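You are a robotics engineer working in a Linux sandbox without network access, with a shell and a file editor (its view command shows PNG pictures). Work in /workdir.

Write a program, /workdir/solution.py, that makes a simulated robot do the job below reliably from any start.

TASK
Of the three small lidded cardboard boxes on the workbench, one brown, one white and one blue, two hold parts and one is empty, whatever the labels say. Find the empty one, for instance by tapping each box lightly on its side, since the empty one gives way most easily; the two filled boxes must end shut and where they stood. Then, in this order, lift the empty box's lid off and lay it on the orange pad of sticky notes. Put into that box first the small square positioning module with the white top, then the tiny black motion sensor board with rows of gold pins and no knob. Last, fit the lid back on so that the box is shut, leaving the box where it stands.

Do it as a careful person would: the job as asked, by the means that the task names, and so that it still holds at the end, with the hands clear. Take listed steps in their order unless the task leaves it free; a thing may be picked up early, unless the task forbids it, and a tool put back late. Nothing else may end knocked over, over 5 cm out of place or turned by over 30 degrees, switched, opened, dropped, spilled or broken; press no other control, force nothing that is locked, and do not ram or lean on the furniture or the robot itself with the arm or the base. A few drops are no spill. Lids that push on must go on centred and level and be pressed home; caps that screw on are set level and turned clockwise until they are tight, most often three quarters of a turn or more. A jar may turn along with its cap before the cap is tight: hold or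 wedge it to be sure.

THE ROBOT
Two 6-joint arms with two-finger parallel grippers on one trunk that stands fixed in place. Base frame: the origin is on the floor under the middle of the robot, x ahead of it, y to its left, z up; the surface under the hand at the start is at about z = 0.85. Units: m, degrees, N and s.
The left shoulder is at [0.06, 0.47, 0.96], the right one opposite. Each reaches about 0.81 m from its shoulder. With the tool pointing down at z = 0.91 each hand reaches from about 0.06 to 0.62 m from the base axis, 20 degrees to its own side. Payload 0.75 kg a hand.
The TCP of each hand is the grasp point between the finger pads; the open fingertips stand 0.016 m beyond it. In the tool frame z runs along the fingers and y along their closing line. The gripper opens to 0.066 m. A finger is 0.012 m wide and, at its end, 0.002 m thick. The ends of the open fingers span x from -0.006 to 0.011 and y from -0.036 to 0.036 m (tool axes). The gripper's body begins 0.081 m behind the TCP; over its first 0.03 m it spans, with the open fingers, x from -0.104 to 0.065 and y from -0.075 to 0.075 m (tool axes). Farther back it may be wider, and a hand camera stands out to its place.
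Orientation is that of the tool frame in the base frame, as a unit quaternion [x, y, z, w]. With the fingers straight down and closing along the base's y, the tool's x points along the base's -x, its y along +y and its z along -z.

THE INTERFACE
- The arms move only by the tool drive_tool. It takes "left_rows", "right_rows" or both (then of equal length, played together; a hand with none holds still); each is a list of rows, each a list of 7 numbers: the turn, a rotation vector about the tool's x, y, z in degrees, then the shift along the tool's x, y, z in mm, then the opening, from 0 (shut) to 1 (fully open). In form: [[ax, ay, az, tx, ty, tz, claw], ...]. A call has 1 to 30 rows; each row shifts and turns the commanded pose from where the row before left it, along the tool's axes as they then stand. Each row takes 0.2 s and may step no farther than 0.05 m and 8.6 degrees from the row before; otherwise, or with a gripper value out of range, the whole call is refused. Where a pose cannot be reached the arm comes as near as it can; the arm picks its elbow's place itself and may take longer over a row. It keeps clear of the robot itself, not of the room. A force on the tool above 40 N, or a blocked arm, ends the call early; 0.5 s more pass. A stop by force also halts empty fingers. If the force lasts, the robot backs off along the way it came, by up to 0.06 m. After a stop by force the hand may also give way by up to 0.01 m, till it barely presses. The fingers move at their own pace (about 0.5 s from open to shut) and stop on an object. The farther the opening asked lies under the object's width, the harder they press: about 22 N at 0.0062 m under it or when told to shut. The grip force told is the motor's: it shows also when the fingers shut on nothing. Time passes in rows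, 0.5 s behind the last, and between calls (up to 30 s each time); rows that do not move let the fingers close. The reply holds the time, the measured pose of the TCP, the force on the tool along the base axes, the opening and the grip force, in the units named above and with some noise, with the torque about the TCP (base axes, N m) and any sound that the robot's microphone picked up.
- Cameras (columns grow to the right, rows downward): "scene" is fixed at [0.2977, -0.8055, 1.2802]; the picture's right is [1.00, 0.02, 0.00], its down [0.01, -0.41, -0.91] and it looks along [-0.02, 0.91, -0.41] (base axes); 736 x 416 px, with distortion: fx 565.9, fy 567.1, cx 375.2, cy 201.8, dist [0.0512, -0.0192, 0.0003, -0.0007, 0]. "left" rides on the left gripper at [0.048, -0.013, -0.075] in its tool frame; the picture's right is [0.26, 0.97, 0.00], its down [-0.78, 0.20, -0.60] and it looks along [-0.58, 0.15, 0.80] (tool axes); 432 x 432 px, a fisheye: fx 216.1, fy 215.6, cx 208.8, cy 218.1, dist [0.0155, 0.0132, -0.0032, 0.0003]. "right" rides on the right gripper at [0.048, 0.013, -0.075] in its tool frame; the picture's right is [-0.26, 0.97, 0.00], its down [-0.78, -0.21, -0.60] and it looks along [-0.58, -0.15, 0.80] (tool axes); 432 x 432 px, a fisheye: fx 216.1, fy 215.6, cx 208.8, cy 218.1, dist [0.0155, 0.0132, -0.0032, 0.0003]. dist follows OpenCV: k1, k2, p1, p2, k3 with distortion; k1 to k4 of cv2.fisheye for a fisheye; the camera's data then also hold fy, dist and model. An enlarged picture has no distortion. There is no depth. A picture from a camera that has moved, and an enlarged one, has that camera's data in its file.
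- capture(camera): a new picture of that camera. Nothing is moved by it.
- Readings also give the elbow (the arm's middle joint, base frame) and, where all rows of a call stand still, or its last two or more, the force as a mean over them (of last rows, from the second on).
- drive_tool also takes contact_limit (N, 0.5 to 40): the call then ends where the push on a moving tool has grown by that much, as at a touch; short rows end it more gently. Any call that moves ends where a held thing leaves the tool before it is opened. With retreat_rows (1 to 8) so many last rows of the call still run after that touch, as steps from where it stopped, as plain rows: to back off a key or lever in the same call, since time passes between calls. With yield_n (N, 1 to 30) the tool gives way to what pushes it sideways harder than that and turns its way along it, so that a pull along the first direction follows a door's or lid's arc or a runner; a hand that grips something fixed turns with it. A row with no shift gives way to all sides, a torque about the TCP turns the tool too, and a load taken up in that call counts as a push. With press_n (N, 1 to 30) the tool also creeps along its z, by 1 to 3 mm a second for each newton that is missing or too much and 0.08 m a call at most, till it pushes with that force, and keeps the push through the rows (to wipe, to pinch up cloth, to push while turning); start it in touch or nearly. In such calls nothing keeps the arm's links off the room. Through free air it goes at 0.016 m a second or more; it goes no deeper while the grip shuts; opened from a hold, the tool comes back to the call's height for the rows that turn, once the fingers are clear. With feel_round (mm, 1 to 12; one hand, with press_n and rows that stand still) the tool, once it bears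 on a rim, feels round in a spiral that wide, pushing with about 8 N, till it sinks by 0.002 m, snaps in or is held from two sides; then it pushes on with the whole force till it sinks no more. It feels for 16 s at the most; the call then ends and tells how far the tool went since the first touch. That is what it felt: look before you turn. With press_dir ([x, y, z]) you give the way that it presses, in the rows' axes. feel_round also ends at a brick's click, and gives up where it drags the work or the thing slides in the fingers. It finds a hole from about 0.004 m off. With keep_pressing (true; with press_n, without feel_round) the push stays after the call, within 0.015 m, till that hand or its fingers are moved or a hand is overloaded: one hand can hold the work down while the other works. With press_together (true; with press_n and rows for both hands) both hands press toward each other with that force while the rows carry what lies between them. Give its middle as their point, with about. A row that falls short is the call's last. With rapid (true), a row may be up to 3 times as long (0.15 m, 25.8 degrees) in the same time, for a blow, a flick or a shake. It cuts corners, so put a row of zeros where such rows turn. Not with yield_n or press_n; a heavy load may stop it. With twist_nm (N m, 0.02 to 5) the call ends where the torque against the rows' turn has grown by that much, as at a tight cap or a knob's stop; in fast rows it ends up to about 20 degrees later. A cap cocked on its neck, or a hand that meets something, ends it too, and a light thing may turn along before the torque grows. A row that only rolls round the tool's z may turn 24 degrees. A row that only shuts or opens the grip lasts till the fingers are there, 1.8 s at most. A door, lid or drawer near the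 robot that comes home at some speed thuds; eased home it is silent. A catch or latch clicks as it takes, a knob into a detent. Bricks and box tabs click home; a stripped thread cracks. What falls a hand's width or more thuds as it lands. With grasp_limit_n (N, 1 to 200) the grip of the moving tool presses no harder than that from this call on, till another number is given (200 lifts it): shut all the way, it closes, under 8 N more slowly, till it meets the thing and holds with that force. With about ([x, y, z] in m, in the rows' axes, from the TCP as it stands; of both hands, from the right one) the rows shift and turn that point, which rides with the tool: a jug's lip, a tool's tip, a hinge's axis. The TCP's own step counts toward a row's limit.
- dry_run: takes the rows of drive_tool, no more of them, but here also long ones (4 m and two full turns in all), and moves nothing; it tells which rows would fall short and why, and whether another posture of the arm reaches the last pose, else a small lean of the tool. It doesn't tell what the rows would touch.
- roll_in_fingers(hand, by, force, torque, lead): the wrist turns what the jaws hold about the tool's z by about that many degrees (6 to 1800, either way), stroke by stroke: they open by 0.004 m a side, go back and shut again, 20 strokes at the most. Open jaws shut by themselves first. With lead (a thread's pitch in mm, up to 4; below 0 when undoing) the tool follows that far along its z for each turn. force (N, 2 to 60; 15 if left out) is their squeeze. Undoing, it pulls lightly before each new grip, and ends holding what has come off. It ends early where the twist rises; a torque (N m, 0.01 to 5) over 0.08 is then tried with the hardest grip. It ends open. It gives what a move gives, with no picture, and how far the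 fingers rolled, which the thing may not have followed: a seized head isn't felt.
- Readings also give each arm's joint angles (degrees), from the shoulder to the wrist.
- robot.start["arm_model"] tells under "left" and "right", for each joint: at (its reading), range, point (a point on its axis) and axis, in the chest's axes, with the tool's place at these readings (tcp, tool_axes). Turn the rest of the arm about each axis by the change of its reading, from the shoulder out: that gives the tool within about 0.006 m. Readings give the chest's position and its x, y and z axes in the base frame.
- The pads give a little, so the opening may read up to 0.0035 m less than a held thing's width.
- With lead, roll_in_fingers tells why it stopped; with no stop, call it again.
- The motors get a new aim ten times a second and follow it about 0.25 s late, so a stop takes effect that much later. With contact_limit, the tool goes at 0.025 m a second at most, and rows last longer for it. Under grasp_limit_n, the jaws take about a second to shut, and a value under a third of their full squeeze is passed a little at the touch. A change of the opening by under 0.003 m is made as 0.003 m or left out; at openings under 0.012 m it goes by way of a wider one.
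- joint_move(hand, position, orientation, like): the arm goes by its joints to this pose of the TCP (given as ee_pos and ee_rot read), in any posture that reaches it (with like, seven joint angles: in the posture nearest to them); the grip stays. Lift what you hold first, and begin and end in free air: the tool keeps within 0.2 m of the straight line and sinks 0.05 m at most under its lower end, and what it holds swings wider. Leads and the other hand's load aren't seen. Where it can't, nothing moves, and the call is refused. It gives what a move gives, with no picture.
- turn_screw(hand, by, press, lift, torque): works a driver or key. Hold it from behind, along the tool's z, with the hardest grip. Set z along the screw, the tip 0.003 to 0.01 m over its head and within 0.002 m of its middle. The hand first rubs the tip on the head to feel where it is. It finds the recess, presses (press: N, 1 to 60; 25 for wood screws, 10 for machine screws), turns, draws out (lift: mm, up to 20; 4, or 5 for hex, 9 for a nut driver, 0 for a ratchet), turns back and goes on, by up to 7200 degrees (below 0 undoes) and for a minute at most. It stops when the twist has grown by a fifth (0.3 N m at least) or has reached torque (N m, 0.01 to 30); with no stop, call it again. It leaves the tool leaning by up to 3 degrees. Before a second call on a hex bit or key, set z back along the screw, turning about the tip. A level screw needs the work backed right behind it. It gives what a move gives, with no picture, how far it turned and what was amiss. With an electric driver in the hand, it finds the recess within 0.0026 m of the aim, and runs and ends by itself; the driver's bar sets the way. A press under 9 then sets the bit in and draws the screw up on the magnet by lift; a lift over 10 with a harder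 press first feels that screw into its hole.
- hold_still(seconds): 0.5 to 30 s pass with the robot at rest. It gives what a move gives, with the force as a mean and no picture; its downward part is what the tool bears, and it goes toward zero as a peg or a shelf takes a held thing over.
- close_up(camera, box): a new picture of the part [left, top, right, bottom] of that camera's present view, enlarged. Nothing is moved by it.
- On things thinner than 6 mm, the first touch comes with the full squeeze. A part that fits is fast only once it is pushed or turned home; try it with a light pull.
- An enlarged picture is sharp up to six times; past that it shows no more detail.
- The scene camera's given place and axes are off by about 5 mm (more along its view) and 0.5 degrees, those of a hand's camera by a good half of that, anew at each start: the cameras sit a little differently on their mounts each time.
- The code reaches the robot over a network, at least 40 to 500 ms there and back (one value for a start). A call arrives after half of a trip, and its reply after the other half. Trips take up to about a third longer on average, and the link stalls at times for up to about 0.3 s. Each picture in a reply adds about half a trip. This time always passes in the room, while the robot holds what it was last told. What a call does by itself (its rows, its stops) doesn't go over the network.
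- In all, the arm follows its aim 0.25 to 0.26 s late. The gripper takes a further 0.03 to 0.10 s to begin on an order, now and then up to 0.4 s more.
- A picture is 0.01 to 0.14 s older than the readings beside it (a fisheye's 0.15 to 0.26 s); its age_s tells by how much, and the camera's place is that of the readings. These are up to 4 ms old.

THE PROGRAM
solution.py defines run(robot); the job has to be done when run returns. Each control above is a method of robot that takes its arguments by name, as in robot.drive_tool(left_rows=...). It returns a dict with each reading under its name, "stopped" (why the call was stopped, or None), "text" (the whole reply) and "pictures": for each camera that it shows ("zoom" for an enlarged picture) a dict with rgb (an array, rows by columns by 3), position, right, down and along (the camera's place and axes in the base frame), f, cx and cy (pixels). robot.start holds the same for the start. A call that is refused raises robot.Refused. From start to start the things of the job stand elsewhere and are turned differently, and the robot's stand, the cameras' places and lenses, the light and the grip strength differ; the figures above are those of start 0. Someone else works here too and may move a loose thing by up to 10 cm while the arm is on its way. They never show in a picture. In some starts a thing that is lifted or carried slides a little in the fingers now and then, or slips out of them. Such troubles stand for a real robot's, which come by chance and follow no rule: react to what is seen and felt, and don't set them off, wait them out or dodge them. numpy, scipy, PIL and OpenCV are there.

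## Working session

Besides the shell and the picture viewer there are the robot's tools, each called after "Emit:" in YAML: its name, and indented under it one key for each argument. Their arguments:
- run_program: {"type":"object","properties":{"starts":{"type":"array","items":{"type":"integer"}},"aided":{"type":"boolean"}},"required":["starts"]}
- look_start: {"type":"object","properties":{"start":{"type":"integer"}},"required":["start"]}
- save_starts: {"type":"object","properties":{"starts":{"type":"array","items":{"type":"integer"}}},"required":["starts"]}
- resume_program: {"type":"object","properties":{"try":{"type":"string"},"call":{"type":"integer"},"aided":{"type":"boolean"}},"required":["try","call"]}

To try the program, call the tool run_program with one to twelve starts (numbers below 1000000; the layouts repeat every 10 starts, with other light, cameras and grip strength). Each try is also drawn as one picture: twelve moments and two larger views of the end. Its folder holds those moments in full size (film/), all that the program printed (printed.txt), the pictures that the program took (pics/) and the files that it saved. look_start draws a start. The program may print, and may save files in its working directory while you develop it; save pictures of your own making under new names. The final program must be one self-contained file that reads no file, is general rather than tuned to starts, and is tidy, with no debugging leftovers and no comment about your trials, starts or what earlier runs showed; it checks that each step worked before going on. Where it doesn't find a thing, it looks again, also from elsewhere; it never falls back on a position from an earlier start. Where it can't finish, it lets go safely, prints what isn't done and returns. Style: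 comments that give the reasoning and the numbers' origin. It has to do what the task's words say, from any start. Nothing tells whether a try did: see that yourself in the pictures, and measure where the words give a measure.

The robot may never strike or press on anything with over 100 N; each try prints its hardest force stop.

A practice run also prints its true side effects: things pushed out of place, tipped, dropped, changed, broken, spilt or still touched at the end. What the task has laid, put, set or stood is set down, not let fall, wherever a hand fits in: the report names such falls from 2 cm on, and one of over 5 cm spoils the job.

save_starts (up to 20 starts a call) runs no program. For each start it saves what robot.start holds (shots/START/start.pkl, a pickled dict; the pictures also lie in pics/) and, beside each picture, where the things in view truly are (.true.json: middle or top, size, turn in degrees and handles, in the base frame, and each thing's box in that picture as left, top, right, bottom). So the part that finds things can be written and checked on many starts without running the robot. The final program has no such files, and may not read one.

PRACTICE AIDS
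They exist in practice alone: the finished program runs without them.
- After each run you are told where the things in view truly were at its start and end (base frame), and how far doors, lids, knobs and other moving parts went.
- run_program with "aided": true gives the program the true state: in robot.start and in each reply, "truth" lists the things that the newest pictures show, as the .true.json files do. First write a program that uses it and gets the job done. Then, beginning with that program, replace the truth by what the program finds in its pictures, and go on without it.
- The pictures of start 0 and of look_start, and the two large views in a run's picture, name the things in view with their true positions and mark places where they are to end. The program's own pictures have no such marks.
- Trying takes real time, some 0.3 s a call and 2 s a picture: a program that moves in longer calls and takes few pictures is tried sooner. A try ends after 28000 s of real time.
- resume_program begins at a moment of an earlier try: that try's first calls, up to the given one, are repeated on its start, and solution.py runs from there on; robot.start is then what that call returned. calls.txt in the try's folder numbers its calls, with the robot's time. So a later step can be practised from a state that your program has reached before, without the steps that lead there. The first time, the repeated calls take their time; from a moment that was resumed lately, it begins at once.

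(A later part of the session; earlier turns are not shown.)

```bash
cd /workdir/dev && cat p4_find.py
```

```text
# ---------------------------------------------------------------- the things

def colours(view, pose, outer, inner=(0, 0)):
    """The colours seen on a face, within one centred rectangle and outside another (in mm)."""
    plan = Plan(view, pose, np.array(outer) * MM / 2, 0.5 * MM)
    return plan.rgb[plan.shown & (abs(plan.local) >= np.array(inner) * MM / 2).any(-1)] + 1


def detail(plan):
    """Where a plan at half a millimetre a pixel shows edges sharper than those of shadows."""
    tone = np.log(cv2.GaussianBlur(plan.rgb, (0, 0), 1) + 20)
    return plan.shown & (np.linalg.norm(np.gradient(tone, axis=(0, 1)), axis=0).max(2) > 0.1)


def under(view, height):
    """The middle of the patch of bench that a wide view is searched in."""
    return flat(view.pose.p + 0.05 * view.pose.R[:, 2], 0, height).p


class Thing:
    """Something of the job, and where it was last seen."""

    period = np.pi      # it looks the same when turned by this much
    headings = 0, np.pi     # of a hand that takes it
    enough = 0.82       # the share of its edges that has to be found; a chance fit finds three sides at most

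    def __init__(self, name, rest=None):
        self.name = name
        self.rest = rest        # the height of its top, while it is known to lie level there
        self.pose, self.lost = None, True
        self.upset = False      # whether something went wrong with it, so that it may lie any way up

    def place(self, pose):
        self.pose, self.lost = pose.spun_toward(self.pose or pose, self.period), False

    def guesses(self, view):
        """Points in a wide view that are worth a closer look. Clutter scores up to 0.8, the thing more."""
        heights = [self.rest] if self.rest else BENCH + self.size[2] + np.array([0, 8, 16]) * MM
        found = [entry for height in heights
                 for entry in find_rectangles(view, under(view, height), 0.2, self.size, 2 * MM, count=4)]
        log("  guesses", self.name, [round(score, 2) for score, _ in found])
        return [pose.p for score, pose in sorted(found, key=lambda entry: -entry[0]) if score > 0.65]

    def stances(self):
        """How much higher than expected it may lie, and at what slope. A search forgives about 4 mm."""
        return [(lift * MM, (0, 0, 0)) for lift in (0, -4, 4)]

    def starts(self, view, expected, radius):
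        """Poses to fit from. Edges lie as little as a card's thickness apart and may be taken for
        each other, so what the search finds is also tried that far to each side."""
        yield expected
        for lift, slope in self.stances():
            point = onto_height(view.pose.p, expected.p, expected.p[2] + lift)
            found = find_rectangles(view, point, radius, self.face, self.face[1] / 50, slope)[0][1]
            yield from (found @ Pose(CARD * way) for way in np.r_[[0 * UP], OUTWARD])

    def see(self, view, expected, radius, leniency=0.0):
        """Its pose, if a close view shows it within the radius of where it is expected."""
        best, best_merit = None, 0
        for start in self.starts(view, expected, radius):
            pose, quality = self.fit(view, start)
            log("    fit", self.name, pose, quality)
            # The readings are up to 6 degrees and a centimetre off; a thing at rest cannot seem farther off.
            likely = not self.rest or (pose.tilt < 8 * DEG and abs(pose.p[2] - self.rest) < 16 * MM)
            # Where a side is hidden, an outline of the wrong scale fits as well, at another height.
            merit = quality - 0.01 * min(10, abs(pose.p[2] - expected.p[2]) / MM)
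            if quality > self.enough - leniency and merit > best_merit and likely and self.confirm(view, pose):
                best, best_merit = pose, merit
                if quality > 0.96:
                    break
        return best

    def confirm(self, view, pose):
        return True


class Pad(Thing):
    size, face, period, lid_rise, enough = PAD, PAD, np.pi / 2, LID[2], 0.88

    def fit(self, view, start):
        return fit_outline([view], block_outline(PAD), start)

    def confirm(self, view, pose):
        """Whether the face is plain and orange, or so overexposed that its colour is lost."""
        red, _, blue = np.median(colours(view, pose, (70, 70)), 0)
        return red > min(1.2 * blue, 245) and detail(Plan(view, pose, 35 * MM, 0.5 * MM)).mean() < 0.01


class Box(Thing):
    """An open box, known by its rim."""

    size, face, lid_rise = BOX, BOX - 2 * CARD, CARD

    def __init__(self, colour):
        super().__init__(colour + " box", BENCH + BOX[2])
        self.lid = Lid(colour, self)
        self.empty = None       # not known until it has been opened
        self.stood, self.fittings = None, 0     # where it was before its lid was first tried on, and how often that was
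        self.filling, self.taken_end = np.array([0.0, 1.0]), 0      # as last told by contents()

    def fit(self, view, start):
        # It stands level; that is leant on, since a rim with a hidden end hardly tells its tilt.
        return fit_outline([view], block_outline(BOX, self.face), start, (10 * MM, 1.5 * DEG, 6 * DEG), 2 * MM)

    def lookout(self, arm, pose):
        """Where a hand that is turned like this pose has the box midway between its fingers and the
        picture's edge."""
        pose = Pose(self.pose.p, pose.R).level_with(CARRY + 5 * MM)
        for _ in range(3):      # the lean changes what is in view, and that the place and so the lean
            leaning = arm.leaning(pose)
            eye = (leaning @ arm.camera).p
            # The picture ends 20 degrees ahead of the tool's z; a held part juts 12 mm out of the fingers.
            limits = eye + leaning.R @ [np.tan(20 * DEG), 0, 1], leaning(np.array([12, 0, 2]) * MM)
            pose.p += self.pose.p - np.mean([onto_height(eye, point, self.pose.p[2]) for point in limits], 0)
        return arm.leaning(pose)

    def contents(self, view):
        """The shares of the floor that show sharp detail, which bare card does not have, and that are
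        very dark; and the end of the box (1 or -1) where most of the detail is."""
        plan = Plan(view, self.pose.raised(CARD - BOX[2]), BOX[:2] / 2 - 2 * CARD, 0.5 * MM)
        eye = self.pose.inverse()(view.pose.p)
        at_rim = eye[:2] + (plan.local - eye[:2]) * eye[2] / (eye[2] + BOX[2] - CARD)
        seen = plan.shown & (abs(at_rim) < BOX[:2] / 2 - 2.5 * CARD).all(-1)
        if seen.mean() < 0.5:
            raise Trouble(f"too little of the {self.name}'s floor shows")
        sharp, grey = seen & detail(plan), plan.rgb.mean(2)
        dark = seen & (grey < 0.4 * np.percentile(grey[seen], 70))
        log("  contents", self.name, seen.mean(), f"{sharp.sum() / seen.sum():.3f} {dark.sum() / seen.sum():.3f}", plan.local[sharp, 0].sum())
        return np.array([sharp.sum(), dark.sum()]) / seen.sum(), np.sign(plan.local[sharp, 0].sum())


class Lid(Thing):
    size, face, width, squeeze, gap = LID, LID, LID[1], 6, 9 * MM       # 6 N holds it and does not dent card
    pinch, play = -6.5 * MM * UP, MM     # a box's wall that is caught with it adds 1.5 mm to the grip
    enough = 0.7        # one side of the white lid may not stand out from its box

    def __init__(self, colour, box):
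        super().__init__(colour + " lid", SHUT_TOP)
        self.colour, self.box = colour, box

    def place(self, pose):
        super().place(pose)
        if self.rest == SHUT_TOP:
            self.box.place(self.pose.raised(-CARD))

    def stances(self):
        """A lid that slipped may lie on anything, or lean on a box by its end or by its side."""
        if self.rest or not self.lost:
            return super().stances()
        return ([(lift * MM, (0, 0, 0)) for lift in (0, -8, 8, -15, 15)] +
                [(lift * MM, np.array(slope) * DEG) for lift in (0, 8) for slope in ((0, 18, 0), (14, 0, 0), (28, 0, 0))])

    def fit(self, view, start):
        if self.colour != "white":
            return fit_outline([view], block_outline(LID, LABEL), start)
        return max((fit_outline([view], block_outline(LID, merged=merged), start) for merged in (False, True)),
                   key=lambda fit: fit[1])

    def confirm(self, view, pose):
        """Whether it has a white label with a line of print, and card of this lid's colour. That is
        taken against the label, so the light's colour drops out: blue gives -0.8, brown 0.5."""
        areas = ((24, 5),), ((50, 26), (99, 13)), ((69, 43), (58, 34))
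        ink, paper, card = (colours(view, pose, *area) for area in areas)
        if min(len(ink), len(paper), len(card)) < 100:
            return False
        white = np.median(paper, 0)
        red, _, blue = np.log(np.median(card, 0) / white)
        colour = "blue" if red - blue < -0.3 else "brown" if red - blue > 0.25 else "white"
        return colour == self.colour and np.percentile(ink.mean(1), 5) < 0.8 * white.mean()

    def lookouts(self, arm, pose, target):
        """Where the hand can look at a lid's place from: so far to one side that a held lid does not
        hide it. The camera is off centre, so that is farther on the one side."""
        return [(pose @ Pose(np.array([-42, side * arm.sign, 0]) * MM)).level_with(max(pose.p[2] + 30 * MM, CARRY))
                for side in (60, -68)]

    def spots(self, arm, grip, target):
        """The hand's poses that put it on a box or the pad, each with its cost."""
        for spin in np.arange(0, 2 * np.pi, target.period):
            yield 0, target.pose.raised(target.lid_rise).spun(spin) @ grip.inverse()


class Part(Thing):
    squeeze, gap, play = 10, 7 * MM, 7 * MM

    def guesses(self, view):
        """Points where something about 2 cm wide differs from its ground: first of all by being
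        greyer than the wood; with less weight by being brighter or darker, as on a mat or a lid."""
        pitch = 1.5 * MM
        plan = Plan(view, flat(under(view, BENCH + 6 * MM), 0), 0.2, pitch)
        tone = np.log(plan.rgb + 20)
        orange, bright = tone[..., 0] - tone[..., 2], tone.mean(2)
        disc = cv2.getStructuringElement(cv2.MORPH_ELLIPSE, (23, 23))     # 35 mm: just too wide for a part
        odd = sum(weight * np.minimum(cv2.morphologyEx(image, kind, disc), 0.35) for weight, image, kind in (
            (1, orange, cv2.MORPH_BLACKHAT), (0.3, bright, cv2.MORPH_TOPHAT), (0.3, bright, cv2.MORPH_BLACKHAT)))
        # Along every line through a blob it stands out; along an edge or a strip it does not.
        odd, reach = cv2.GaussianBlur(odd * plan.shown, (0, 0), 4 * MM / pitch), 20 * MM / pitch
        shifts = np.round([[reach * np.cos(a), reach * np.sin(a)] for a in np.arange(8) * np.pi / 8]).astype(int)
        score = odd - np.max([(np.roll(odd, s, (0, 1)) + np.roll(odd, -s, (0, 1))) / 2 for s in shifts], 0)
        score *= np.linalg.norm(plan.local, axis=2) < 0.2
        blobs = [plan.points[index] for value, index in peaks(score, 25 * MM / pitch, 5) if value > 0.04]
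        if not self.upset:
            return blobs
        # One that fell rolls up to 10 cm, and hardly stands out on the mat: all that ground is gone over.
        tiles = flat(self.pose.p, 0, plan.points[0, 0, 2])(sorted(product(*[np.arange(-2, 3) * 0.04] * 2, [0]), key=np.linalg.norm))
        return ([point for point in blobs if apart(point, self.pose.p) < 0.15] +
                [point for point in tiles[:-4] if apart(point, view.pose.p) < 0.2 and view.shows(view.project(point))] +
                [point for point in blobs if apart(point, self.pose.p) >= 0.15])

    def lookouts(self, arm, pose, target):
        return [pose.level_with(CARRY + 5 * MM) if target is self else target.lookout(arm, pose)]

    def spots(self, arm, grip, box):
        """The hand's poses that hold it just over the floor at a free end of the box, as near to
        that end as the fingers allow. Tilt, nearness to the middle and a tight fit add to the cost."""
        inside, wall = box.pose.inverse(), BOX / 2 - CARD
        for spin in np.arange(4) * np.pi / 2:
            upright = box.pose.raised(self.size[2] + CARD - BOX[2]).spun(spin) @ grip.inverse()
            pose = arm.leaning(upright, 25 * MM)
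            body = inside((pose @ grip)(block(self.size + [8 * MM, 8 * MM, 0])))      # with a berth for errors
            lift = CARD - BOX[2] + self.drop - body[:, 2].min()
            ends, backs = np.concatenate([inside(pose(finger(self.width + RELEASE, side, 0.05))).reshape(2, 4, 3)
                                          for side in (-1, 1)], 1) + UP * lift
            all_in = np.r_[body, ends, ends - (backs - ends) * ends[:, 2:] / (backs - ends)[:, 2:]]     # up to the rim
            low, high = all_in.min(0), all_in.max(0)
            room = wall[1] - (high[1] - low[1]) / 2
            for end in {-1, 1} - {box.taken_end}:
                shift = np.array([end * (wall[0] - 1.5 * MM) - (high if end > 0 else low)[0], -(low[1] + high[1]) / 2, lift])
                outward = end * (body[:, 0].mean() + shift[0])
                cost = np.linalg.norm(upright.to(pose)[3:]) / DEG - outward / MM + 10 * max(0, 2.5 - room / MM)
                if room > 0:
                    yield cost, Pose(pose.p + box.pose.R @ shift, pose.R)


class Module(Part):
    """A white square with a dark rim, on a slightly larger board."""

    size, face, width, period, drop = MODULE, MODULE_TOP, MODULE[1], np.pi / 2, 1.5 * MM
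    pinch, headings = -5.2 * MM * UP, np.arange(4) * np.pi / 2

    def fit(self, view, start):
        """If it has fallen on its face, it shows the oblong shield on its back."""
        faces = [MODULE_TOP] + self.upset * [MODULE_SHIELD, MODULE_SHIELD[[1, 0, 2]]]
        return max((self.fit_face(view, start, face) for face in faces), key=lambda fit: fit[1])

    def fit_face(self, view, start, face):
        """Only edges from white to dark count, not the others a millimetre away. Tilt counts against
        the fit, since with it either face passes for the other, at a false height."""
        pose, quality = fit_outline([view], block_outline(face), start, (20 * MM, 3 * DEG, 3 * DEG), 1.2 * MM)
        edges = np.array([sides(face + wider * MM) for wider in (-0.8, 1)])
        uv = view.project(pose(np.linspace(edges[:, :, 0], edges[:, :, 1], 12)[1:-1]).swapaxes(0, 1))
        (inside, outside), shown = view.sample(uv).mean(-1), view.shows(uv).all(0)
        right = (inside > 0.7 * np.median(inside)) & (outside < 0.85 * inside) & shown
        quality = min(quality, 0.08 + right.sum() / max(shown.sum(), 10))
        return flat(pose.p, pose.yaw), quality - 0.01 * max(0, pose.tilt / DEG - 5)

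    def confirm(self, view, pose):
        top, rim = colours(view, pose, (13, 13), (9, 9)), colours(view, pose, (19, 19), (18.2, 18.2))
        if min(len(top), len(rim)) >= 20: log("    module rim", np.median(rim) / np.percentile(top.mean(1), 5))
        return min(len(top), len(rim)) >= 20 and np.median(rim) < 0.65 * np.percentile(top.mean(1), 5)


class SensorBack(Thing):
    """The bare back of the sensor's board, with the pins standing up from a black strip near its +x end."""

    face, enough = SENSOR_BOARD, 0.62       # on the mat, a side may not stand out
    STRIP = Pose([7.5 * MM, 0, 0])

    def shade(self, view, pose):
        """How bright the strip's place is against the board; the pins hide up to half of it."""
        strip, board = colours(view, pose @ self.STRIP, (2, 9)), colours(view, pose, (9, 12))
        return np.percentile(strip.mean(1), 35) / np.median(board) if min(len(strip), len(board)) >= 20 else 1.0

    def fit(self, view, start):
        pose, quality = fit_outline([view], block_outline(self.face), start, (20 * MM, 3 * DEG, 3 * DEG), 1.2 * MM)
        ways = [flat(pose.p, pose.yaw + spin) for spin in (0, np.pi)]
        return min(ways, key=lambda way: self.shade(view, way)), quality

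    def confirm(self, view, pose):
        """Whether it has the strip, and beyond the pins' reach is plain and grey, in warm light or cold.
        Where it gleams it is up to 150 levels bright; white things are over 220."""
        bare = Plan(view, pose @ Pose([-4 * MM, 0, 0]), 5.5 * MM, 0.5 * MM)
        red, green, blue = np.log(np.median(bare.rgb, (0, 1)) + 20)
        log("    back", self.shade(view, pose), detail(bare).mean(), red - blue, green - (red + blue) / 2, np.median(bare.rgb))
        return (self.shade(view, pose) < 0.6 and detail(bare).mean() < 0.02 and np.median(bare.rgb) < 190
                and -0.2 < red - blue < 0.35 and abs(green - (red + blue) / 2) < 0.08)


class Sensor(Part):
    """A black board with a row of pins on its back, known by the pattern of gold on its face."""

    size, period, drop, play, enough = SENSOR, 2 * np.pi, 3 * MM, 12 * MM, 0.75
    width, pinch = SENSOR[1], np.array([0.5, 0, -8.5]) * MM
    SLOPES = np.array([[0, -33, 0], [67, 0, 0], [-67, 0, 0]]) * DEG     # propped on its pins; on either long edge

    # The middles and sizes of the gold pads in mm: five along either side, and four patches.
    PADS = [(side * x, -side * 7.7, 2.1, 2.5) for side in (-1, 1) for x in (8.4, 5.9, 3.35, 0.8, -7.4)]
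    PADS += [(7.8, -3.3, 3.3, 2.8), (9.5, 3.55, 1.7, 2.7), (-4.4, 3.05, 2.8, 1.7), (2.4, -2.9, 3.0, 1.2)]

    def __init__(self, name):
        super().__init__(name)
        x, y = np.meshgrid(np.arange(-100, 101) / 10, np.arange(-80, 81) / 10)
        pads = sum((abs(x - a) < length / 2) & (abs(y - b) < width / 2) for a, b, length, width in self.PADS)
        self.pattern = cv2.GaussianBlur(pads.astype(np.float32), (0, 0), 5)[::5, ::5]
        self.points = np.dstack([x, y, 0 * x])[::5, ::5].reshape(-1, 3) * MM

    def see(self, view, expected, radius, leniency=0.0):
        """Finds its board, and chooses the grasp that suits the way it lies."""
        board = super().see(view, expected.raised(-6 * MM), radius, leniency)
        if board and abs(board.R[2, 1]) < 0.5:
            self.width, self.pinch, self.headings = Sensor.width, Sensor.pinch, Sensor.headings
            return flat(board.p, board.yaw) @ Pose(np.array([2.4, 0, 6]) * MM)
        if board:       # on edge: by the board's ends, with the camera before its face
            self.width, self.pinch, self.headings = SENSOR_BOARD[0], Sensor.pinch, [0]
            return flat(board.p, np.arctan2(*board.R[1::-1, 2])) @ Pose(np.array([-2, 0, 5]) * MM)
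        level = max(expected.p[2] - 10 * MM, BENCH + 3 * MM)
        board = SensorBack(self.name).see(view, expected.level_with(level), radius) if self.upset else None
        if board:       # on its face: by the 8 mm row of pins, since the board is too flat on the bench
            self.width, self.pinch, self.headings = Sensor.width, SensorBack.STRIP.p - 6.5 * MM * UP, Sensor.headings
            return board.raised(10 * MM)
        return None

    def starts(self, view, expected, radius):
        """Correlates the pattern with the picture's green less blue, which only gold has much of."""
        found, sight = [], unit(expected.p - view.pose.p)
        for slope, yaw in product(self.SLOPES[:3 if self.upset else 1], np.arange(0, 360, 8) * DEG):
            axes = turn(UP * yaw) @ turn(slope)
            if -sight @ axes[:, 2] > 0.25:      # its face shows
                cast = axes - np.outer(sight / sight[2], axes[2])       # along the line of sight onto a level plane
                half = radius / np.linalg.norm(cast[:, :2], axis=0) + np.array([13, 11]) * MM
                plan = Plan(view, Pose(expected.p, cast), half, 0.5 * MM)
                gold = cv2.GaussianBlur(plan.rgb[..., 1] - plan.rgb[..., 2], (0, 0), 1)
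                _, score, _, (column, row) = cv2.minMaxLoc(cv2.matchTemplate(gold, self.pattern, cv2.TM_CCOEFF_NORMED))
                found.append((score, Pose(plan.points[row + len(self.pattern) // 2, column + len(self.pattern.T) // 2], axes)))
        return [pose for _, pose in sorted(found, key=lambda entry: -entry[0])[:6 if self.upset else 3]]

    def fit(self, view, start):
        gold = cv2.GaussianBlur(view.rgb[..., 1] - view.rgb[..., 2], (0, 0), 0.4 * MM / view.pixel_size(start.p))
        wanted = unit(self.pattern.ravel() - self.pattern.mean())

        def misfit(twist):
            u, v = view.project(start.moved(twist)(self.points)).T
            seen = map_coordinates(gold, [v, u], output=float, order=1, mode="nearest")
            return np.r_[unit(seen - seen.mean() + 1e-6) - wanted, 0.3 * twist[3:5]]

        result = least_squares(misfit, np.zeros(6), x_scale=np.repeat([MM, 3 * DEG], 3), max_nfev=30)
        return start.moved(result.x), 1 - result.cost      # the correlation, as both are unit vectors
```

```bash
cd /workdir/dev && for r in 038_start7 038_start8; do echo == $r; grep -E '^  note.*<|^STEP|^plan|^roll|^calib|TROUBLE' ../runs/$r/log.txt | cut -c1-170 | head -40; done; cat p1_geometry.py
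```

```text
== 038_start7
STEP survey 0.00
calibrated left True [-1.3 -0.6  3.1]
  note white lid <[391.3 237.7 876.9] yaw 88.6 tilt [-2.  -1.5]> left level [-2.5  0.1] rise 0.41
  note white lid <[383.  233.4 874.3] yaw 87.3 tilt [0.5 0.6]> left level [-1.7  0.2] rise -1.48
  note white lid <[383.7 236.8 872.6] yaw 87.4 tilt [ 0. -1.]> left level [-2.5 -0.4] rise -0.49
roll left -0.87
calibrated right True [ 2.8  1.1 -4.6]
  note white lid <[ 653.  -153.2  881.3] yaw 90.5 tilt [ 5.3 -0.6]> right level [-3.9 -3.6] rise -24.28
  note white lid <[ 657.7 -161.2  869.9] yaw 90.4 tilt [-1.7  0.1]> right level [-2.9 -2.2] rise -20.60
  note white lid <[ 649.  -157.5  870.3] yaw 90.4 tilt [-2.1  1.1]> right level [-0.9 -1.1] rise -15.22
roll right 7.70
  note blue lid <[253.7 232.8 869.3] yaw 89.2 tilt [-0.6 -0.1]> left level [-2.9 -0.1] rise 2.15
  note motion sensor board <[431.6 100.7 864.7] yaw 52.2 tilt [-0.  0.]> left level [-2.9 -0.1] rise 2.15
  note brown lid <[285.5 395.3 874.1] yaw 88.8 tilt [-0.1  0.6]> left level [-2.5  0.3] rise -0.60
  note positioning module <[450.3 286.4 854. ] yaw 38.3 tilt [0. 0.]> left level [-2.5  0.3] rise -0.60
  note pad of sticky notes <[237.5 -39.1 859.4] yaw -9.4 tilt [0.1 0.1]> left level [-2.4  0.3] rise 0.31
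STEP open_if_empty white box 243.50
TROUBLE the white lid is out of reach
STEP open_if_empty white box 243.50
TROUBLE the white lid is out of reach
STEP open_if_empty white box 259.10
TROUBLE the white lid is out of reach
STEP open_if_empty white box 269.40
TROUBLE the white lid is out of reach
STEP open_if_empty white box 279.60
TROUBLE the white lid is out of reach
STEP open_if_empty white box 289.90
TROUBLE the white lid is out of reach
STEP open_if_empty white box 300.40
TROUBLE the white lid is out of reach
STEP open_if_empty white box 311.60
TROUBLE the white lid is out of reach
STEP open_if_empty white box 321.80
TROUBLE the white lid is out of reach
STEP open_if_empty white box 332.10
TROUBLE the white lid is out of reach
STEP open_if_empty white box 342.30
TROUBLE the white lid is out of reach
STEP open_if_empty white box 352.80
TROUBLE the white lid is out of reach
== 038_start8
STEP survey 0.00
calibrated left True [ 2.2 -0.3 -5.4]
  note white lid <[386.9 204.8 879.1] yaw 91.1 tilt [-1.5 -3.4]> left level [-3.3 -1.7] rise 1.11
  note white lid <[384.3 194.8 875.9] yaw 89.2 tilt [-0.9  0.3]> left level [-3.7 -0.8] rise -1.44
  note white lid <[382.7 195.3 873.6] yaw 89.4 tilt [ 0.7 -0.6]> left level [-3.7 -1.7] rise -1.36
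roll left 0.87
calibrated right True [-4.5 -1.8  3.1]
  note white lid <[ 637.7 -196.9  882.1] yaw 86.8 tilt [-1.4 -2. ]> right level [-0.7  2.3] rise -9.29
  note white lid <[ 647.1 -199.1  877.2] yaw 85.9 tilt [0.9 1.4]> right level [0.2 0.9] rise -13.05
  note white lid <[ 642.6 -204.4  874. ] yaw 87.2 tilt [ 2.8 -3.6]> right level [-4.3  0.2] rise -18.04
roll right -13.53
  note blue lid <[252.9 192.5 870.3] yaw 89.8 tilt [-0.   0.1]> left level [-3.7 -1.6] rise 1.07
  note pad of sticky notes <[296.1  88.5 861.4] yaw 50.3 tilt [0.1 0.8]> left level [-3.1 -1.1] rise -0.36
  note positioning module <[419.4 270.9 860.8] yaw 62.7 tilt [0. 0.]> left level [-3.1 -1.1] rise -0.36
  note motion sensor board <[436.3 157.9 863.9] yaw 33.9 tilt [0. 0.]> left level [-3.1 -1.1] rise -0.36
  note brown lid <[286.  358.4 874.3] yaw 89.4 tilt [-0.3  0.1]> left level [-3.2 -0.8] rise -2.38
STEP open_if_empty white box 199.00
TROUBLE the white lid is out of reach
STEP open_if_empty white box 199.00
TROUBLE the white lid is out of reach
STEP open_if_empty white box 212.10
TROUBLE the white lid is out of reach
STEP open_if_empty white box 221.60
TROUBLE the white lid is out of reach
STEP open_if_empty white box 231.10
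TROUBLE the white lid is out of reach
STEP open_if_empty white box 240.60
TROUBLE the white lid is out of reach
STEP open_if_empty white box 250.20
TROUBLE the white lid is out of reach
STEP open_if_empty white box 259.70
TROUBLE the white lid is out of reach
STEP open_if_empty white box 269.40
TROUBLE the white lid is out of reach
STEP open_if_empty white box 278.90
TROUBLE the white lid is out of reach
STEP open_if_empty white box 288.40
TROUBLE the white lid is out of reach
STEP open_if_empty white box 298.00
TROUBLE the white lid is out of reach
from itertools import product

import cv2
import numpy as np
from scipy.ndimage import gaussian_filter1d, map_coordinates
from scipy.optimize import least_squares
from scipy.spatial.transform import Rotation

MM = 0.001
DEG = np.pi / 180
UP = np.array([0.0, 0.0, 1.0])

# The things of the job: length, width and height. A thing's pose is that of the middle of its top.
BENCH = 0.85
BOX = np.array([70, 44, 21.5]) * MM
LID = np.array([74, 48, 8]) * MM
LABEL = np.array([54, 30, 0]) * MM
PAD = np.array([76, 76, 10]) * MM
MODULE = np.array([22, 22, 6]) * MM
MODULE_TOP = np.array([17.6, 17.6, 0]) * MM
MODULE_SHIELD = np.array([17.2, 14.7, 0]) * MM
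SENSOR = np.array([23.5, 18, 13]) * MM
SENSOR_BOARD = np.array([22, 18, 1.2]) * MM
CARD = 1.5 * MM                     # thickness of the boxes' walls and floors
SHUT_TOP = BENCH + BOX[2] + CARD    # top of a lid that is fully on

CARRY = SHUT_TOP + 22 * MM          # of the fingertips: a load clears the boxes, and has not far to fall
LOOK = 28 * MM                      # how far over a grasp the hand takes its last look
HOVER = 14 * MM                     # and where it lines up, with the fingertips still over the thing
RELEASE = 4.5 * MM                  # how much the fingers open inside the box; 3 mm is the least they do


class Trouble(Exception):
    """A step did not work out; the message says what was seen or felt."""


# ---------------------------------------------------------------- geometry

def turn(vector):
    return Rotation.from_rotvec(vector).as_matrix()


def turn_vector(matrix):
    return Rotation.from_matrix(matrix).as_rotvec()


def unit(v):
    return v / np.linalg.norm(v, axis=-1, keepdims=True)


def apart(a, b):
    """Level distance between two points."""
    return np.hypot(a[0] - b[0], a[1] - b[1])


class Pose:
    """A place p and axes R. Calling it maps points from these axes to the outer ones."""

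    def __init__(self, p=(0, 0, 0), R=np.eye(3)):
        self.p, self.R = np.array(p, float), np.array(R, float)

    def __call__(self, points):
        return np.asarray(points) @ self.R.T + self.p

    def __matmul__(self, other):
        return Pose(self(other.p), self.R @ other.R)

    def inverse(self):
        return Pose(-self.R.T @ self.p, self.R.T)

    def moved(self, twist):
        """Shifted by twist[:3] and turned on the spot by the rotation vector twist[3:]."""
        return Pose(self.p + twist[:3], turn(twist[3:]) @ self.R)

    def to(self, other):
        """The twist that moves this pose to the other."""
        return np.r_[other.p - self.p, turn_vector(other.R @ self.R.T)]

    def raised(self, height):
        return Pose(self.p + UP * height, self.R)

    def level_with(self, z):
        return self.raised(z - self.p[2])

    def spun(self, angle):
        return Pose(self.p, self.R @ turn(UP * angle))

    def spun_toward(self, other, period=np.pi):
        """Of the poses that look alike on a symmetric thing, the one turned most like the other."""
        return self.spun(np.round((self.inverse() @ other).yaw / period) * period)

    @property
    def yaw(self):
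        return np.arctan2(self.R[1, 0], self.R[0, 0])

    @property
    def tilt(self):
        return np.arccos(min(1.0, abs(self.R[2, 2])))


def flat(point, yaw, z=None):
    return Pose((point[0], point[1], point[2] if z is None else z), turn(UP * yaw))


def hand(point, heading, lean=0.0):
    """Fingers down at a point, the tool's x (the camera's side) toward the heading, and the
    wrist leaning that way about the closing line."""
    return Pose(point, turn(UP * heading) @ turn([0, lean, 0]) @ np.diag([1, -1, -1]))


def corners(size, z=0.0):
    return np.array([[1, 1, 0], [-1, 1, 0], [-1, -1, 0], [1, -1, 0]]) * size / 2 + UP * z


def block(size):
    return np.r_[corners(size), corners(size, -size[2])]


def footprint(pose, size):
    """Points all over the bench under a thing."""
    grid = np.stack(np.meshgrid(*[np.linspace(-0.5, 0.5, 7)] * 2, 0), -1).reshape(-1, 3)
    return flat(pose.p, pose.yaw, BENCH)(grid * size)


def sides(size, z=0.0):
    return np.stack([corners(size, z), np.roll(corners(size, z), -1, 0)], 1)
```

```bash
cd /workdir/dev && cat p2_vision.py p0_dev.py; cat e_flip.py; ls ../runs/038_start7; cat N.sh
```

```text
# ---------------------------------------------------------------- measuring in pictures

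class View:
    """A picture with the pose of its camera."""

    def __init__(self, picture, pose):
        self.rgb = picture["rgb"].astype(np.float32)
        self.pose = pose
        self.f = np.array([picture["f"], picture.get("fy", picture["f"])])
        self.c = np.array([picture["cx"], picture["cy"]])
        self.dist = np.array(picture["dist"]) if picture.get("model") == "fisheye" else None
        self.hidden = np.zeros(self.rgb.shape[:2], np.uint8)
        if self.dist is not None:       # a fisheye's picture is black from about 1.1 rad off its axis
            self.hidden = cv2.circle(self.hidden + 1, self.c.astype(int).tolist(), int(1.1 * self.f[0]), 0, -1)

    def project(self, points):
        q = (np.asarray(points) - self.pose.p) @ self.pose.R
        if self.dist is None:
            return q[..., :2] / np.maximum(q[..., 2:], MM) * self.f + self.c
        r = np.hypot(q[..., :1], q[..., 1:2]) + 1e-12
        angle = np.arctan2(r, q[..., 2:])
        return q[..., :2] / r * angle * np.polyval(np.r_[self.dist[::-1], 1], angle ** 2) * self.f + self.c

    def pixel_size(self, point):
        """What a pixel covers across the line of sight. A flat picture is stretched toward its edges."""
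        sight = point - self.pose.p
        stretch = max(0.2, unit(sight) @ self.pose.R[:, 2]) ** -1.5 if self.dist is None else 1
        return np.linalg.norm(sight) / self.f[0] / stretch

    def sample(self, uv, image=None):
        image = self.rgb if image is None else image
        grid = uv.reshape(-1, uv.shape[-2], 2).astype(np.float32)
        values = cv2.remap(image, grid, None, cv2.INTER_LINEAR, borderMode=cv2.BORDER_REPLICATE)
        return values.reshape(uv.shape[:-1] + image.shape[2:])

    def hide(self, points):
        """Marks the outline of a convex body, a finger or what it holds, as not to be looked at."""
        hull = cv2.convexHull(np.clip(self.project(points), -9999, 9999).astype(np.int32))
        cv2.fillConvexPoly(self.hidden, hull, 1)
        cv2.polylines(self.hidden, [hull], True, 1, 7)

    def shows(self, uv):
        inside = (uv > 2).all(-1) & (uv < np.array(self.hidden.shape[::-1]) - 3).all(-1)
        index = np.where(inside[..., None], uv, 0).round().astype(int)
        return inside & (self.hidden[index[..., 1], index[..., 0]] == 0)


class Plan:
    """A view redrawn as seen squarely from above the x-y plane of a pose, columns along its x."""

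    def __init__(self, view, pose, half, pitch):
        across, down = (np.arange(-n, n + 1) * pitch for n in np.round(np.ones(2) * half / pitch))
        self.local = np.stack(np.meshgrid(across, down), -1)
        self.points = pose.p + self.local @ pose.R[:, :2].T
        uv = view.project(self.points)
        blur = max(0.1, 0.4 * pitch / view.pixel_size(pose.p))    # so that no detail falls between samples
        self.rgb, self.shown = view.sample(uv, cv2.GaussianBlur(view.rgb, (0, 0), blur)), view.shows(uv)


def onto_height(eye, point, height):
    """Where the line of sight through a point is at a given height."""
    return eye + (point - eye) * (height - eye[2]) / (point[2] - eye[2])


def peaks(score, spacing, count):
    """The highest places of a map, at least `spacing` pixels apart, as (value, (row, column))."""
    score = np.array(score, np.float32)
    for _ in range(count):
        _, value, _, (column, row) = cv2.minMaxLoc(score)
        yield value, (row, column)
        cv2.circle(score, (column, row), int(spacing), 0, -1)


def find_rectangles(view, centre, radius, size, pitch, slope=(0, 0, 0), count=1):
    """The best places for a rectangle within a radius of a point and at its height, as (score from
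    0 to 1, pose). The slope is a rotation vector in the rectangle's axes.

    A side scores by how steadily the colour steps across it, however faint the step, since brown
    card and orange paper differ little from the wood. All four sides have to score, which the
    wood's grain, running one way only, does not."""
    length, width = size[:2] / pitch
    found = []
    for yaw in np.arange(0, 360 if any(slope) else 90 if length == width else 180, 5) * DEG:
        plane = flat(centre, yaw) @ Pose(R=turn(slope))
        plan = Plan(view, plane, radius + size[:2] / 2 + 3 * pitch, pitch)
        rgb, shown = cv2.GaussianBlur(plan.rgb, (0, 0), 0.8), cv2.erode(plan.shown.astype(np.float32), np.ones((5, 5)))
        score = np.linalg.norm(plan.local, axis=2) < radius
        for axis, across, along in ((1, length, width), (0, width, length)):
            step = np.gradient(rgb, axis=axis)
            # Steps well over the picture's grain, some 3 grey levels, all count alike.
            step *= (shown / (np.linalg.norm(step, axis=2) + 3))[..., None]
            line = np.roll((int(0.45 * along) * 2 + 1, 1), axis).tolist()
            side = np.linalg.norm(cv2.blur(step, line), axis=2) / np.maximum(cv2.blur(shown, line), 0.5)
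            score = score * np.roll(side, round(across / 2), axis) * np.roll(side, -round(across / 2), axis)
        found += [(value ** 0.25, Pose(onto_height(view.pose.p, plan.points[index], centre[2]), plane.R))
                  for value, index in peaks(score, width, count)]
    best = []
    for score, pose in sorted(found, key=lambda entry: -entry[0]):
        if all(apart(pose.p, other.p) > size[1] for _, other in best):
            best.append((score, pose))
    return best[:count]


def trace_edges(view, edges, reach, pixel):
    """Looks for parallel edges within reach of where they are expected, all shifted alike so that
    none is taken for its neighbour. Returns points on them, for each the normal of the plane through
    the camera in which it was found, and the strength of the step there (0 where none was found)."""
    count, along = 24, edges[:, 1:] - edges[:, :1]
    points = edges[:, :1] + along * np.linspace(0.07, 0.93, count)[:, None]
    across = unit(np.cross(along, points - view.pose.p))
    shown = view.shows(view.project(points))

    # The colour's slope across the edges, in steps of half a pixel.
    half = max(3, int(np.ceil(2 * reach / pixel)))
    steps = np.arange(-half - 8, half + 9) * pixel / 2
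    line = points[:, :, None] + across[:, :, None] * steps[:, None]
    profile = sum(view.sample(view.project(line + k * pixel * unit(along)[:, None])) for k in (-1.2, 0, 1.2)) / 3
    slope = 2 * gaussian_filter1d(profile, 1.8, axis=2, order=1)
    slope *= (view.shows(view.project(line)) & shown[..., None])[..., None]

    # The straight line along which the colour steps most, with a slight liking for the nearer.
    ends = np.arange(-half, half + 1, 1 + half // 12)
    first, last = (grid.ravel() for grid in np.meshgrid(ends, ends))
    index = np.rint(np.linspace(first, last, count, axis=1)).astype(int) + half + 8
    step = slope[:, np.arange(count), index].sum(2) / np.maximum(shown.sum(1), 6)[:, None, None]
    best = (np.sqrt(np.linalg.norm(step, axis=2)).sum(0) * (1 - 0.08 * (first ** 2 + last ** 2) / half ** 2)).argmax()

    # At each point, the peak of that same step, from a parabola through three samples.
    nearby = slope[:, np.arange(count)[:, None], index[best][:, None] + np.arange(-4, 5)]
    response = np.einsum("epsc,ec->eps", nearby, unit(step[:, best] + 1e-6))
    peak = response[..., 1:-1].argmax(2) + 1
    a, b, c = (np.take_along_axis(response, peak[..., None] + k, 2)[..., 0] for k in (-1, 0, 1))
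    offset = steps[index[best]] + (peak - 4 + np.clip((a - c) / (2 * (a - 2 * b + c) - 1e-6), -1, 1)) * pixel / 2
    normal = unit(np.cross(along, points + across * offset[..., None] - view.pose.p))
    return points[shown], normal[shown], np.where((b > 1.5) & (b >= a) & (b >= c), b, 0)[shown]


def fit_outline(views, outline, pose, doubt=(10 * MM, 6 * DEG, 6 * DEG), reach=3 * MM):
    """Fits a body's edges to views from one place, starting from a pose that is right to about `reach`.

    outline(eye, pixel size, last stage) gives the edges that show, in groups of parallel ones; doubt
    tells how far the pose may be off in place, tilt and spin. Returns the pose and its quality: the
    share of the edges that was found within a pixel of it, less a little for what they are off."""
    start, doubt, eye = pose, np.repeat(doubt, (3, 2, 1)), views[0].pose.p
    pixel = np.mean([view.pixel_size(pose.p) for view in views])
    for reach in (reach, reach, 0.4 * reach, 0, 0):
        groups = outline(pose.inverse()(eye), pixel, not reach)
        groups = groups if reach else [[edge] for group in groups for edge in group]
        traced = [trace_edges(view, pose(np.array(group)), reach, pixel) for view in views for group in groups]
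        points, normal, strength = (np.concatenate(part) for part in zip(*traced))
        if (strength > 0).sum() < 20:
            return pose, 0.0
        points, normal = pose.inverse()(points), normal / pixel
        for spread in (8, 4, 2, 1, 0.7, 0.5, 0.5):      # in pixels; points far beyond it hardly count
            error = ((pose(points) - eye) * normal).sum(1)
            slopes = np.c_[normal, np.cross(pose(points) - pose.p, normal)].T
            weighted = slopes * np.minimum(strength / 8, 1) / (1 + (error / spread) ** 2)
            pose = pose.moved(-np.linalg.solve(weighted @ slopes.T + np.diag(doubt ** -2),
                                               weighted @ error + start.to(pose) / doubt ** 2))
    return pose, float(((abs(error) < 1) * (strength > 0) * (1 - 0.3 * error ** 2)).mean())


OUTWARD = np.array([[0, 1, 0], [-1, 0, 0], [0, -1, 0], [1, 0, 0]])     # of the four sides()


def block_outline(size, inner=None, merged=False):
    """The edges of a block's top, and of a rectangle on it. The foot of a side face, blurred by its
    shadow, serves only to tell the top edge from it; under three pixels apart the two count as one.
    Where the sides are `merged` with the top, being as bright, only their feet show."""
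    def outline(eye, pixel, last):
        groups = []
        for k, (top, foot) in enumerate(zip(sides(size), sides(size, -size[2]))):
            height = size[2] * OUTWARD[k] @ unit(eye - top.mean(0)) / pixel
            if height > 0 and merged:
                group = [foot]
            elif 0 < height < 3:
                group = [(top + foot) / 2]
            else:
                group = [top] if height <= 0 or last else [top, foot]
            groups.append(group + ([] if inner is None else [sides(inner)[k]]))
        return groups
    return outline

import os, pickle, time as _time
import numpy as np
np.set_printoptions(precision=1, suppress=True, linewidth=200)
_LOG = []
def _fmt(a):
    if type(a).__name__ == 'Pose': return f'<{a.p*1000} yaw {np.degrees(a.yaw):.1f} tilt {np.degrees(a.R[:2,2])}>'
    if isinstance(a, (float, np.floating)): return f'{a:.2f}'
    return str(a)
def log(*a):
    if 'runs' not in os.getcwd():
        if os.environ.get('LOG'): print(*map(_fmt, a))
        return
    if not _LOG: _LOG.append(open('log.txt', 'w'))
    print(*map(_fmt, a), file=_LOG[0], flush=True)
_KEPT = [0]
def keep(name, v, **k):
    if 'runs' not in os.getcwd(): return
    _KEPT[0] += 1
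    d = dict(v.__dict__); d['rgb'] = v.rgb.astype(np.uint8)
    pack = lambda x: ('Pose', x.p, x.R) if type(x).__name__ == 'Pose' else x
    os.makedirs('views', exist_ok=True)
    pickle.dump(({a: pack(b) for a, b in d.items()}, {a: pack(b) for a, b in k.items()}), open(f'views/{_KEPT[0]:03d}_{name.replace(" ", "_")}.pk', 'wb'))
    log('  view', _KEPT[0], name)

RNG = np.random.default_rng(int(os.getcwd().split('start')[-1]) + 1000 * int(os.getcwd().split('/')[-1][:3]))
S = dict(budget=0)
_take = Job.take
def take(job, part, *targets):
    _take(job, part, *targets)
    arm = job.arm
    if part not in job.parts: return
    print("took", part.name[:6], round(part.width / MM), round(part.pinch[0] / MM), round(arm.width / MM, 1))
    if not S['budget']: return
    S['budget'] -= 1
    here = arm.pose
    shifts = RNG.uniform(-1, 1, (200, 3)) * [.05, .08, 0]
    p = next((here.p + s for s in shifts if job.is_free(part, flat(here.p + s, 0, BENCH + .01))), here.p)
    for _ in range(50):
        a = RNG.uniform(0, 2 * np.pi)
        pose = Pose(np.r_[p[:2], BENCH + RNG.uniform(.045, .055)], here.R).moved(np.r_[0, 0, 0, np.array([np.cos(a), np.sin(a), 0]) * RNG.uniform(25, 50) * DEG])
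        if arm.reaches(pose, spare=.01) and pose.tilt < 52 * DEG and pose.R[2, 0] > -.1: break
    else: pose = here
    arm.move(here.level_with(CARRY + .02), pose.level_with(CARRY + .02), pose)
    arm.grip(arm.width + 10 * MM)
    log("DROP", part.name, arm.pose)
    arm.move(arm.pose.raised(.02))
    raise Trouble("test drop")
Job.take = take
_attempt = Job.attempt
def attempt(job, step, *things):
    if step.__name__ == 'put_in': S['budget'] = 2 if things[0] is job.parts[0] else 3
    return _attempt(job, step, *things)
Job.attempt = attempt
calls.txt
film
film.png
log.txt
pics
printed.txt
solution.py
views
# N.sh run : compact story
grep -E 'STEP|TROUBLE|DROP|gripped|  view|note .*<|push|^plan' /workdir/runs/$1/log.txt | awk '/  view/{v=$2; next} /note/{print "n" v, $0; next} {print}' | sed -E 's/motion sensor board/S/; s/positioning module/M/; s/ tilt \[[^]]*\]>//; s/ (left|right) level.*//; s/  note//; s/ +/ /g; s/\.[0-9]+//g; s/TROUBLE the/!!/' | tr '\n' '|' | sed 's/STEP/\nSTEP/g' | cut -c1-${2:-420}; echo
```

```bash
cd /workdir/dev && sh N.sh 038_start7 900 | head -3; sh N.sh 038_start8 900 | head -3; cat v.py
```

```text
STEP survey 0|n2 white lid <[391 237 876] yaw 88|n3 white lid <[383. 233 874] yaw 87|n4 white lid <[383 236 872] yaw 87|n25 white lid <[ 653. -153 881] yaw 90|n26 white lid <[ 657 -161 869] yaw 90|n27 white lid <[ 649. -157 870] yaw 90|n30 blue lid <[253 232 869] yaw 89|n40 S <[431 100 864] yaw 52|n49 brown lid <[285 395 874] yaw 88|n53 M <[450 286 854. ] yaw 38|n60 pad of sticky notes <[237 -39 859] yaw -9|
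STEP open_if_empty white box 243|!! white lid is out of reach|

STEP survey 0|n3 white lid <[386 204 879] yaw 91|n4 white lid <[384 194 875] yaw 89|n5 white lid <[382 195 873] yaw 89|n32 white lid <[ 637 -196 882] yaw 86|n33 white lid <[ 647 -199 877] yaw 85|n34 white lid <[ 642 -204 874. ] yaw 87|n37 blue lid <[252 192 870] yaw 89|n39 pad of sticky notes <[296 88 861] yaw 50|n40 M <[419 270 860] yaw 62|n41 S <[436 157 863] yaw 33|n46 brown lid <[286. 358 874] yaw 89|
STEP open_if_empty white box 199|!! white lid is out of reach|
import sys,glob,pickle; sys.path.insert(0,'/workdir/dev')
from lib import *; from mont import mont
def load(path):
    d,k=pickle.load(open(path,'rb')); un=lambda x: Pose(x[1],x[2]) if isinstance(x,tuple) and len(x)==3 and isinstance(x[0],str) else x
    v=View.__new__(View); v.__dict__.update({a:un(b) for a,b in d.items()}); v.rgb=v.rgb.astype(np.float32)
    return v,{a:un(b) for a,b in k.items()}
def im(path):
    v,k=load(path); i=v.rgb[...,::-1].astype(np.uint8).copy()
    cs,_=cv2.findContours(v.hidden,cv2.RETR_LIST,cv2.CHAIN_APPROX_NONE); cv2.drawContours(i,cs,-1,(0,255,0),1)
    cv2.putText(i,path.split('start')[-1].replace('/views','')[:-3],(3,14),0,.5,(0,0,255),1); return i
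def files(run,*ns): return [f for n in ns for f in sorted(glob.glob(f'/workdir/runs/{run}*/views/{int(n):03d}_*' if n.isdigit() else f'/workdir/runs/{run}*/views/*{n}*'))]
if __name__=='__main__':   # v.py cols scale run:n,n,...
    fs=[f for a in sys.argv[3:] for f in files(a.split(':')[0],*a.split(':')[1].split(','))]
    mont([im(f) for f in fs],int(sys.argv[1]),'/workdir/dev/m1.png',float(sys.argv[2]))
```

```bash
cd /workdir/dev && python3 v.py 4 0.7 038_start7:2,24,25,26,27,8 038_start8:32,33,34,31 && ls ../runs/038_start7/views | head -30 | tr '\n' ' '
```

```text
001_wide.pk 002_scan_white_lid.pk 003_look_white_lid.pk 004_look_white_lid.pk 005_wide.pk 006_wide.pk 007_wide.pk 008_scan_white_lid.pk 009_scan_pad_of_sticky_notes.pk 010_wide.pk 011_scan_white_lid.pk 012_scan_pad_of_sticky_notes.pk 013_scan_pad_of_sticky_notes.pk 014_wide.pk 015_wide.pk 016_scan_white_lid.pk 017_scan_white_lid.pk 018_scan_white_lid.pk 019_scan_pad_of_sticky_notes.pk 020_wide.pk 021_scan_white_lid.pk 022_scan_white_lid.pk 023_scan_pad_of_sticky_notes.pk 024_wide.pk 025_scan_white_lid.pk 026_look_white_lid.pk 027_look_white_lid.pk 028_wide.pk 029_scan_blue_lid.pk 030_scan_blue_lid.pk 
```

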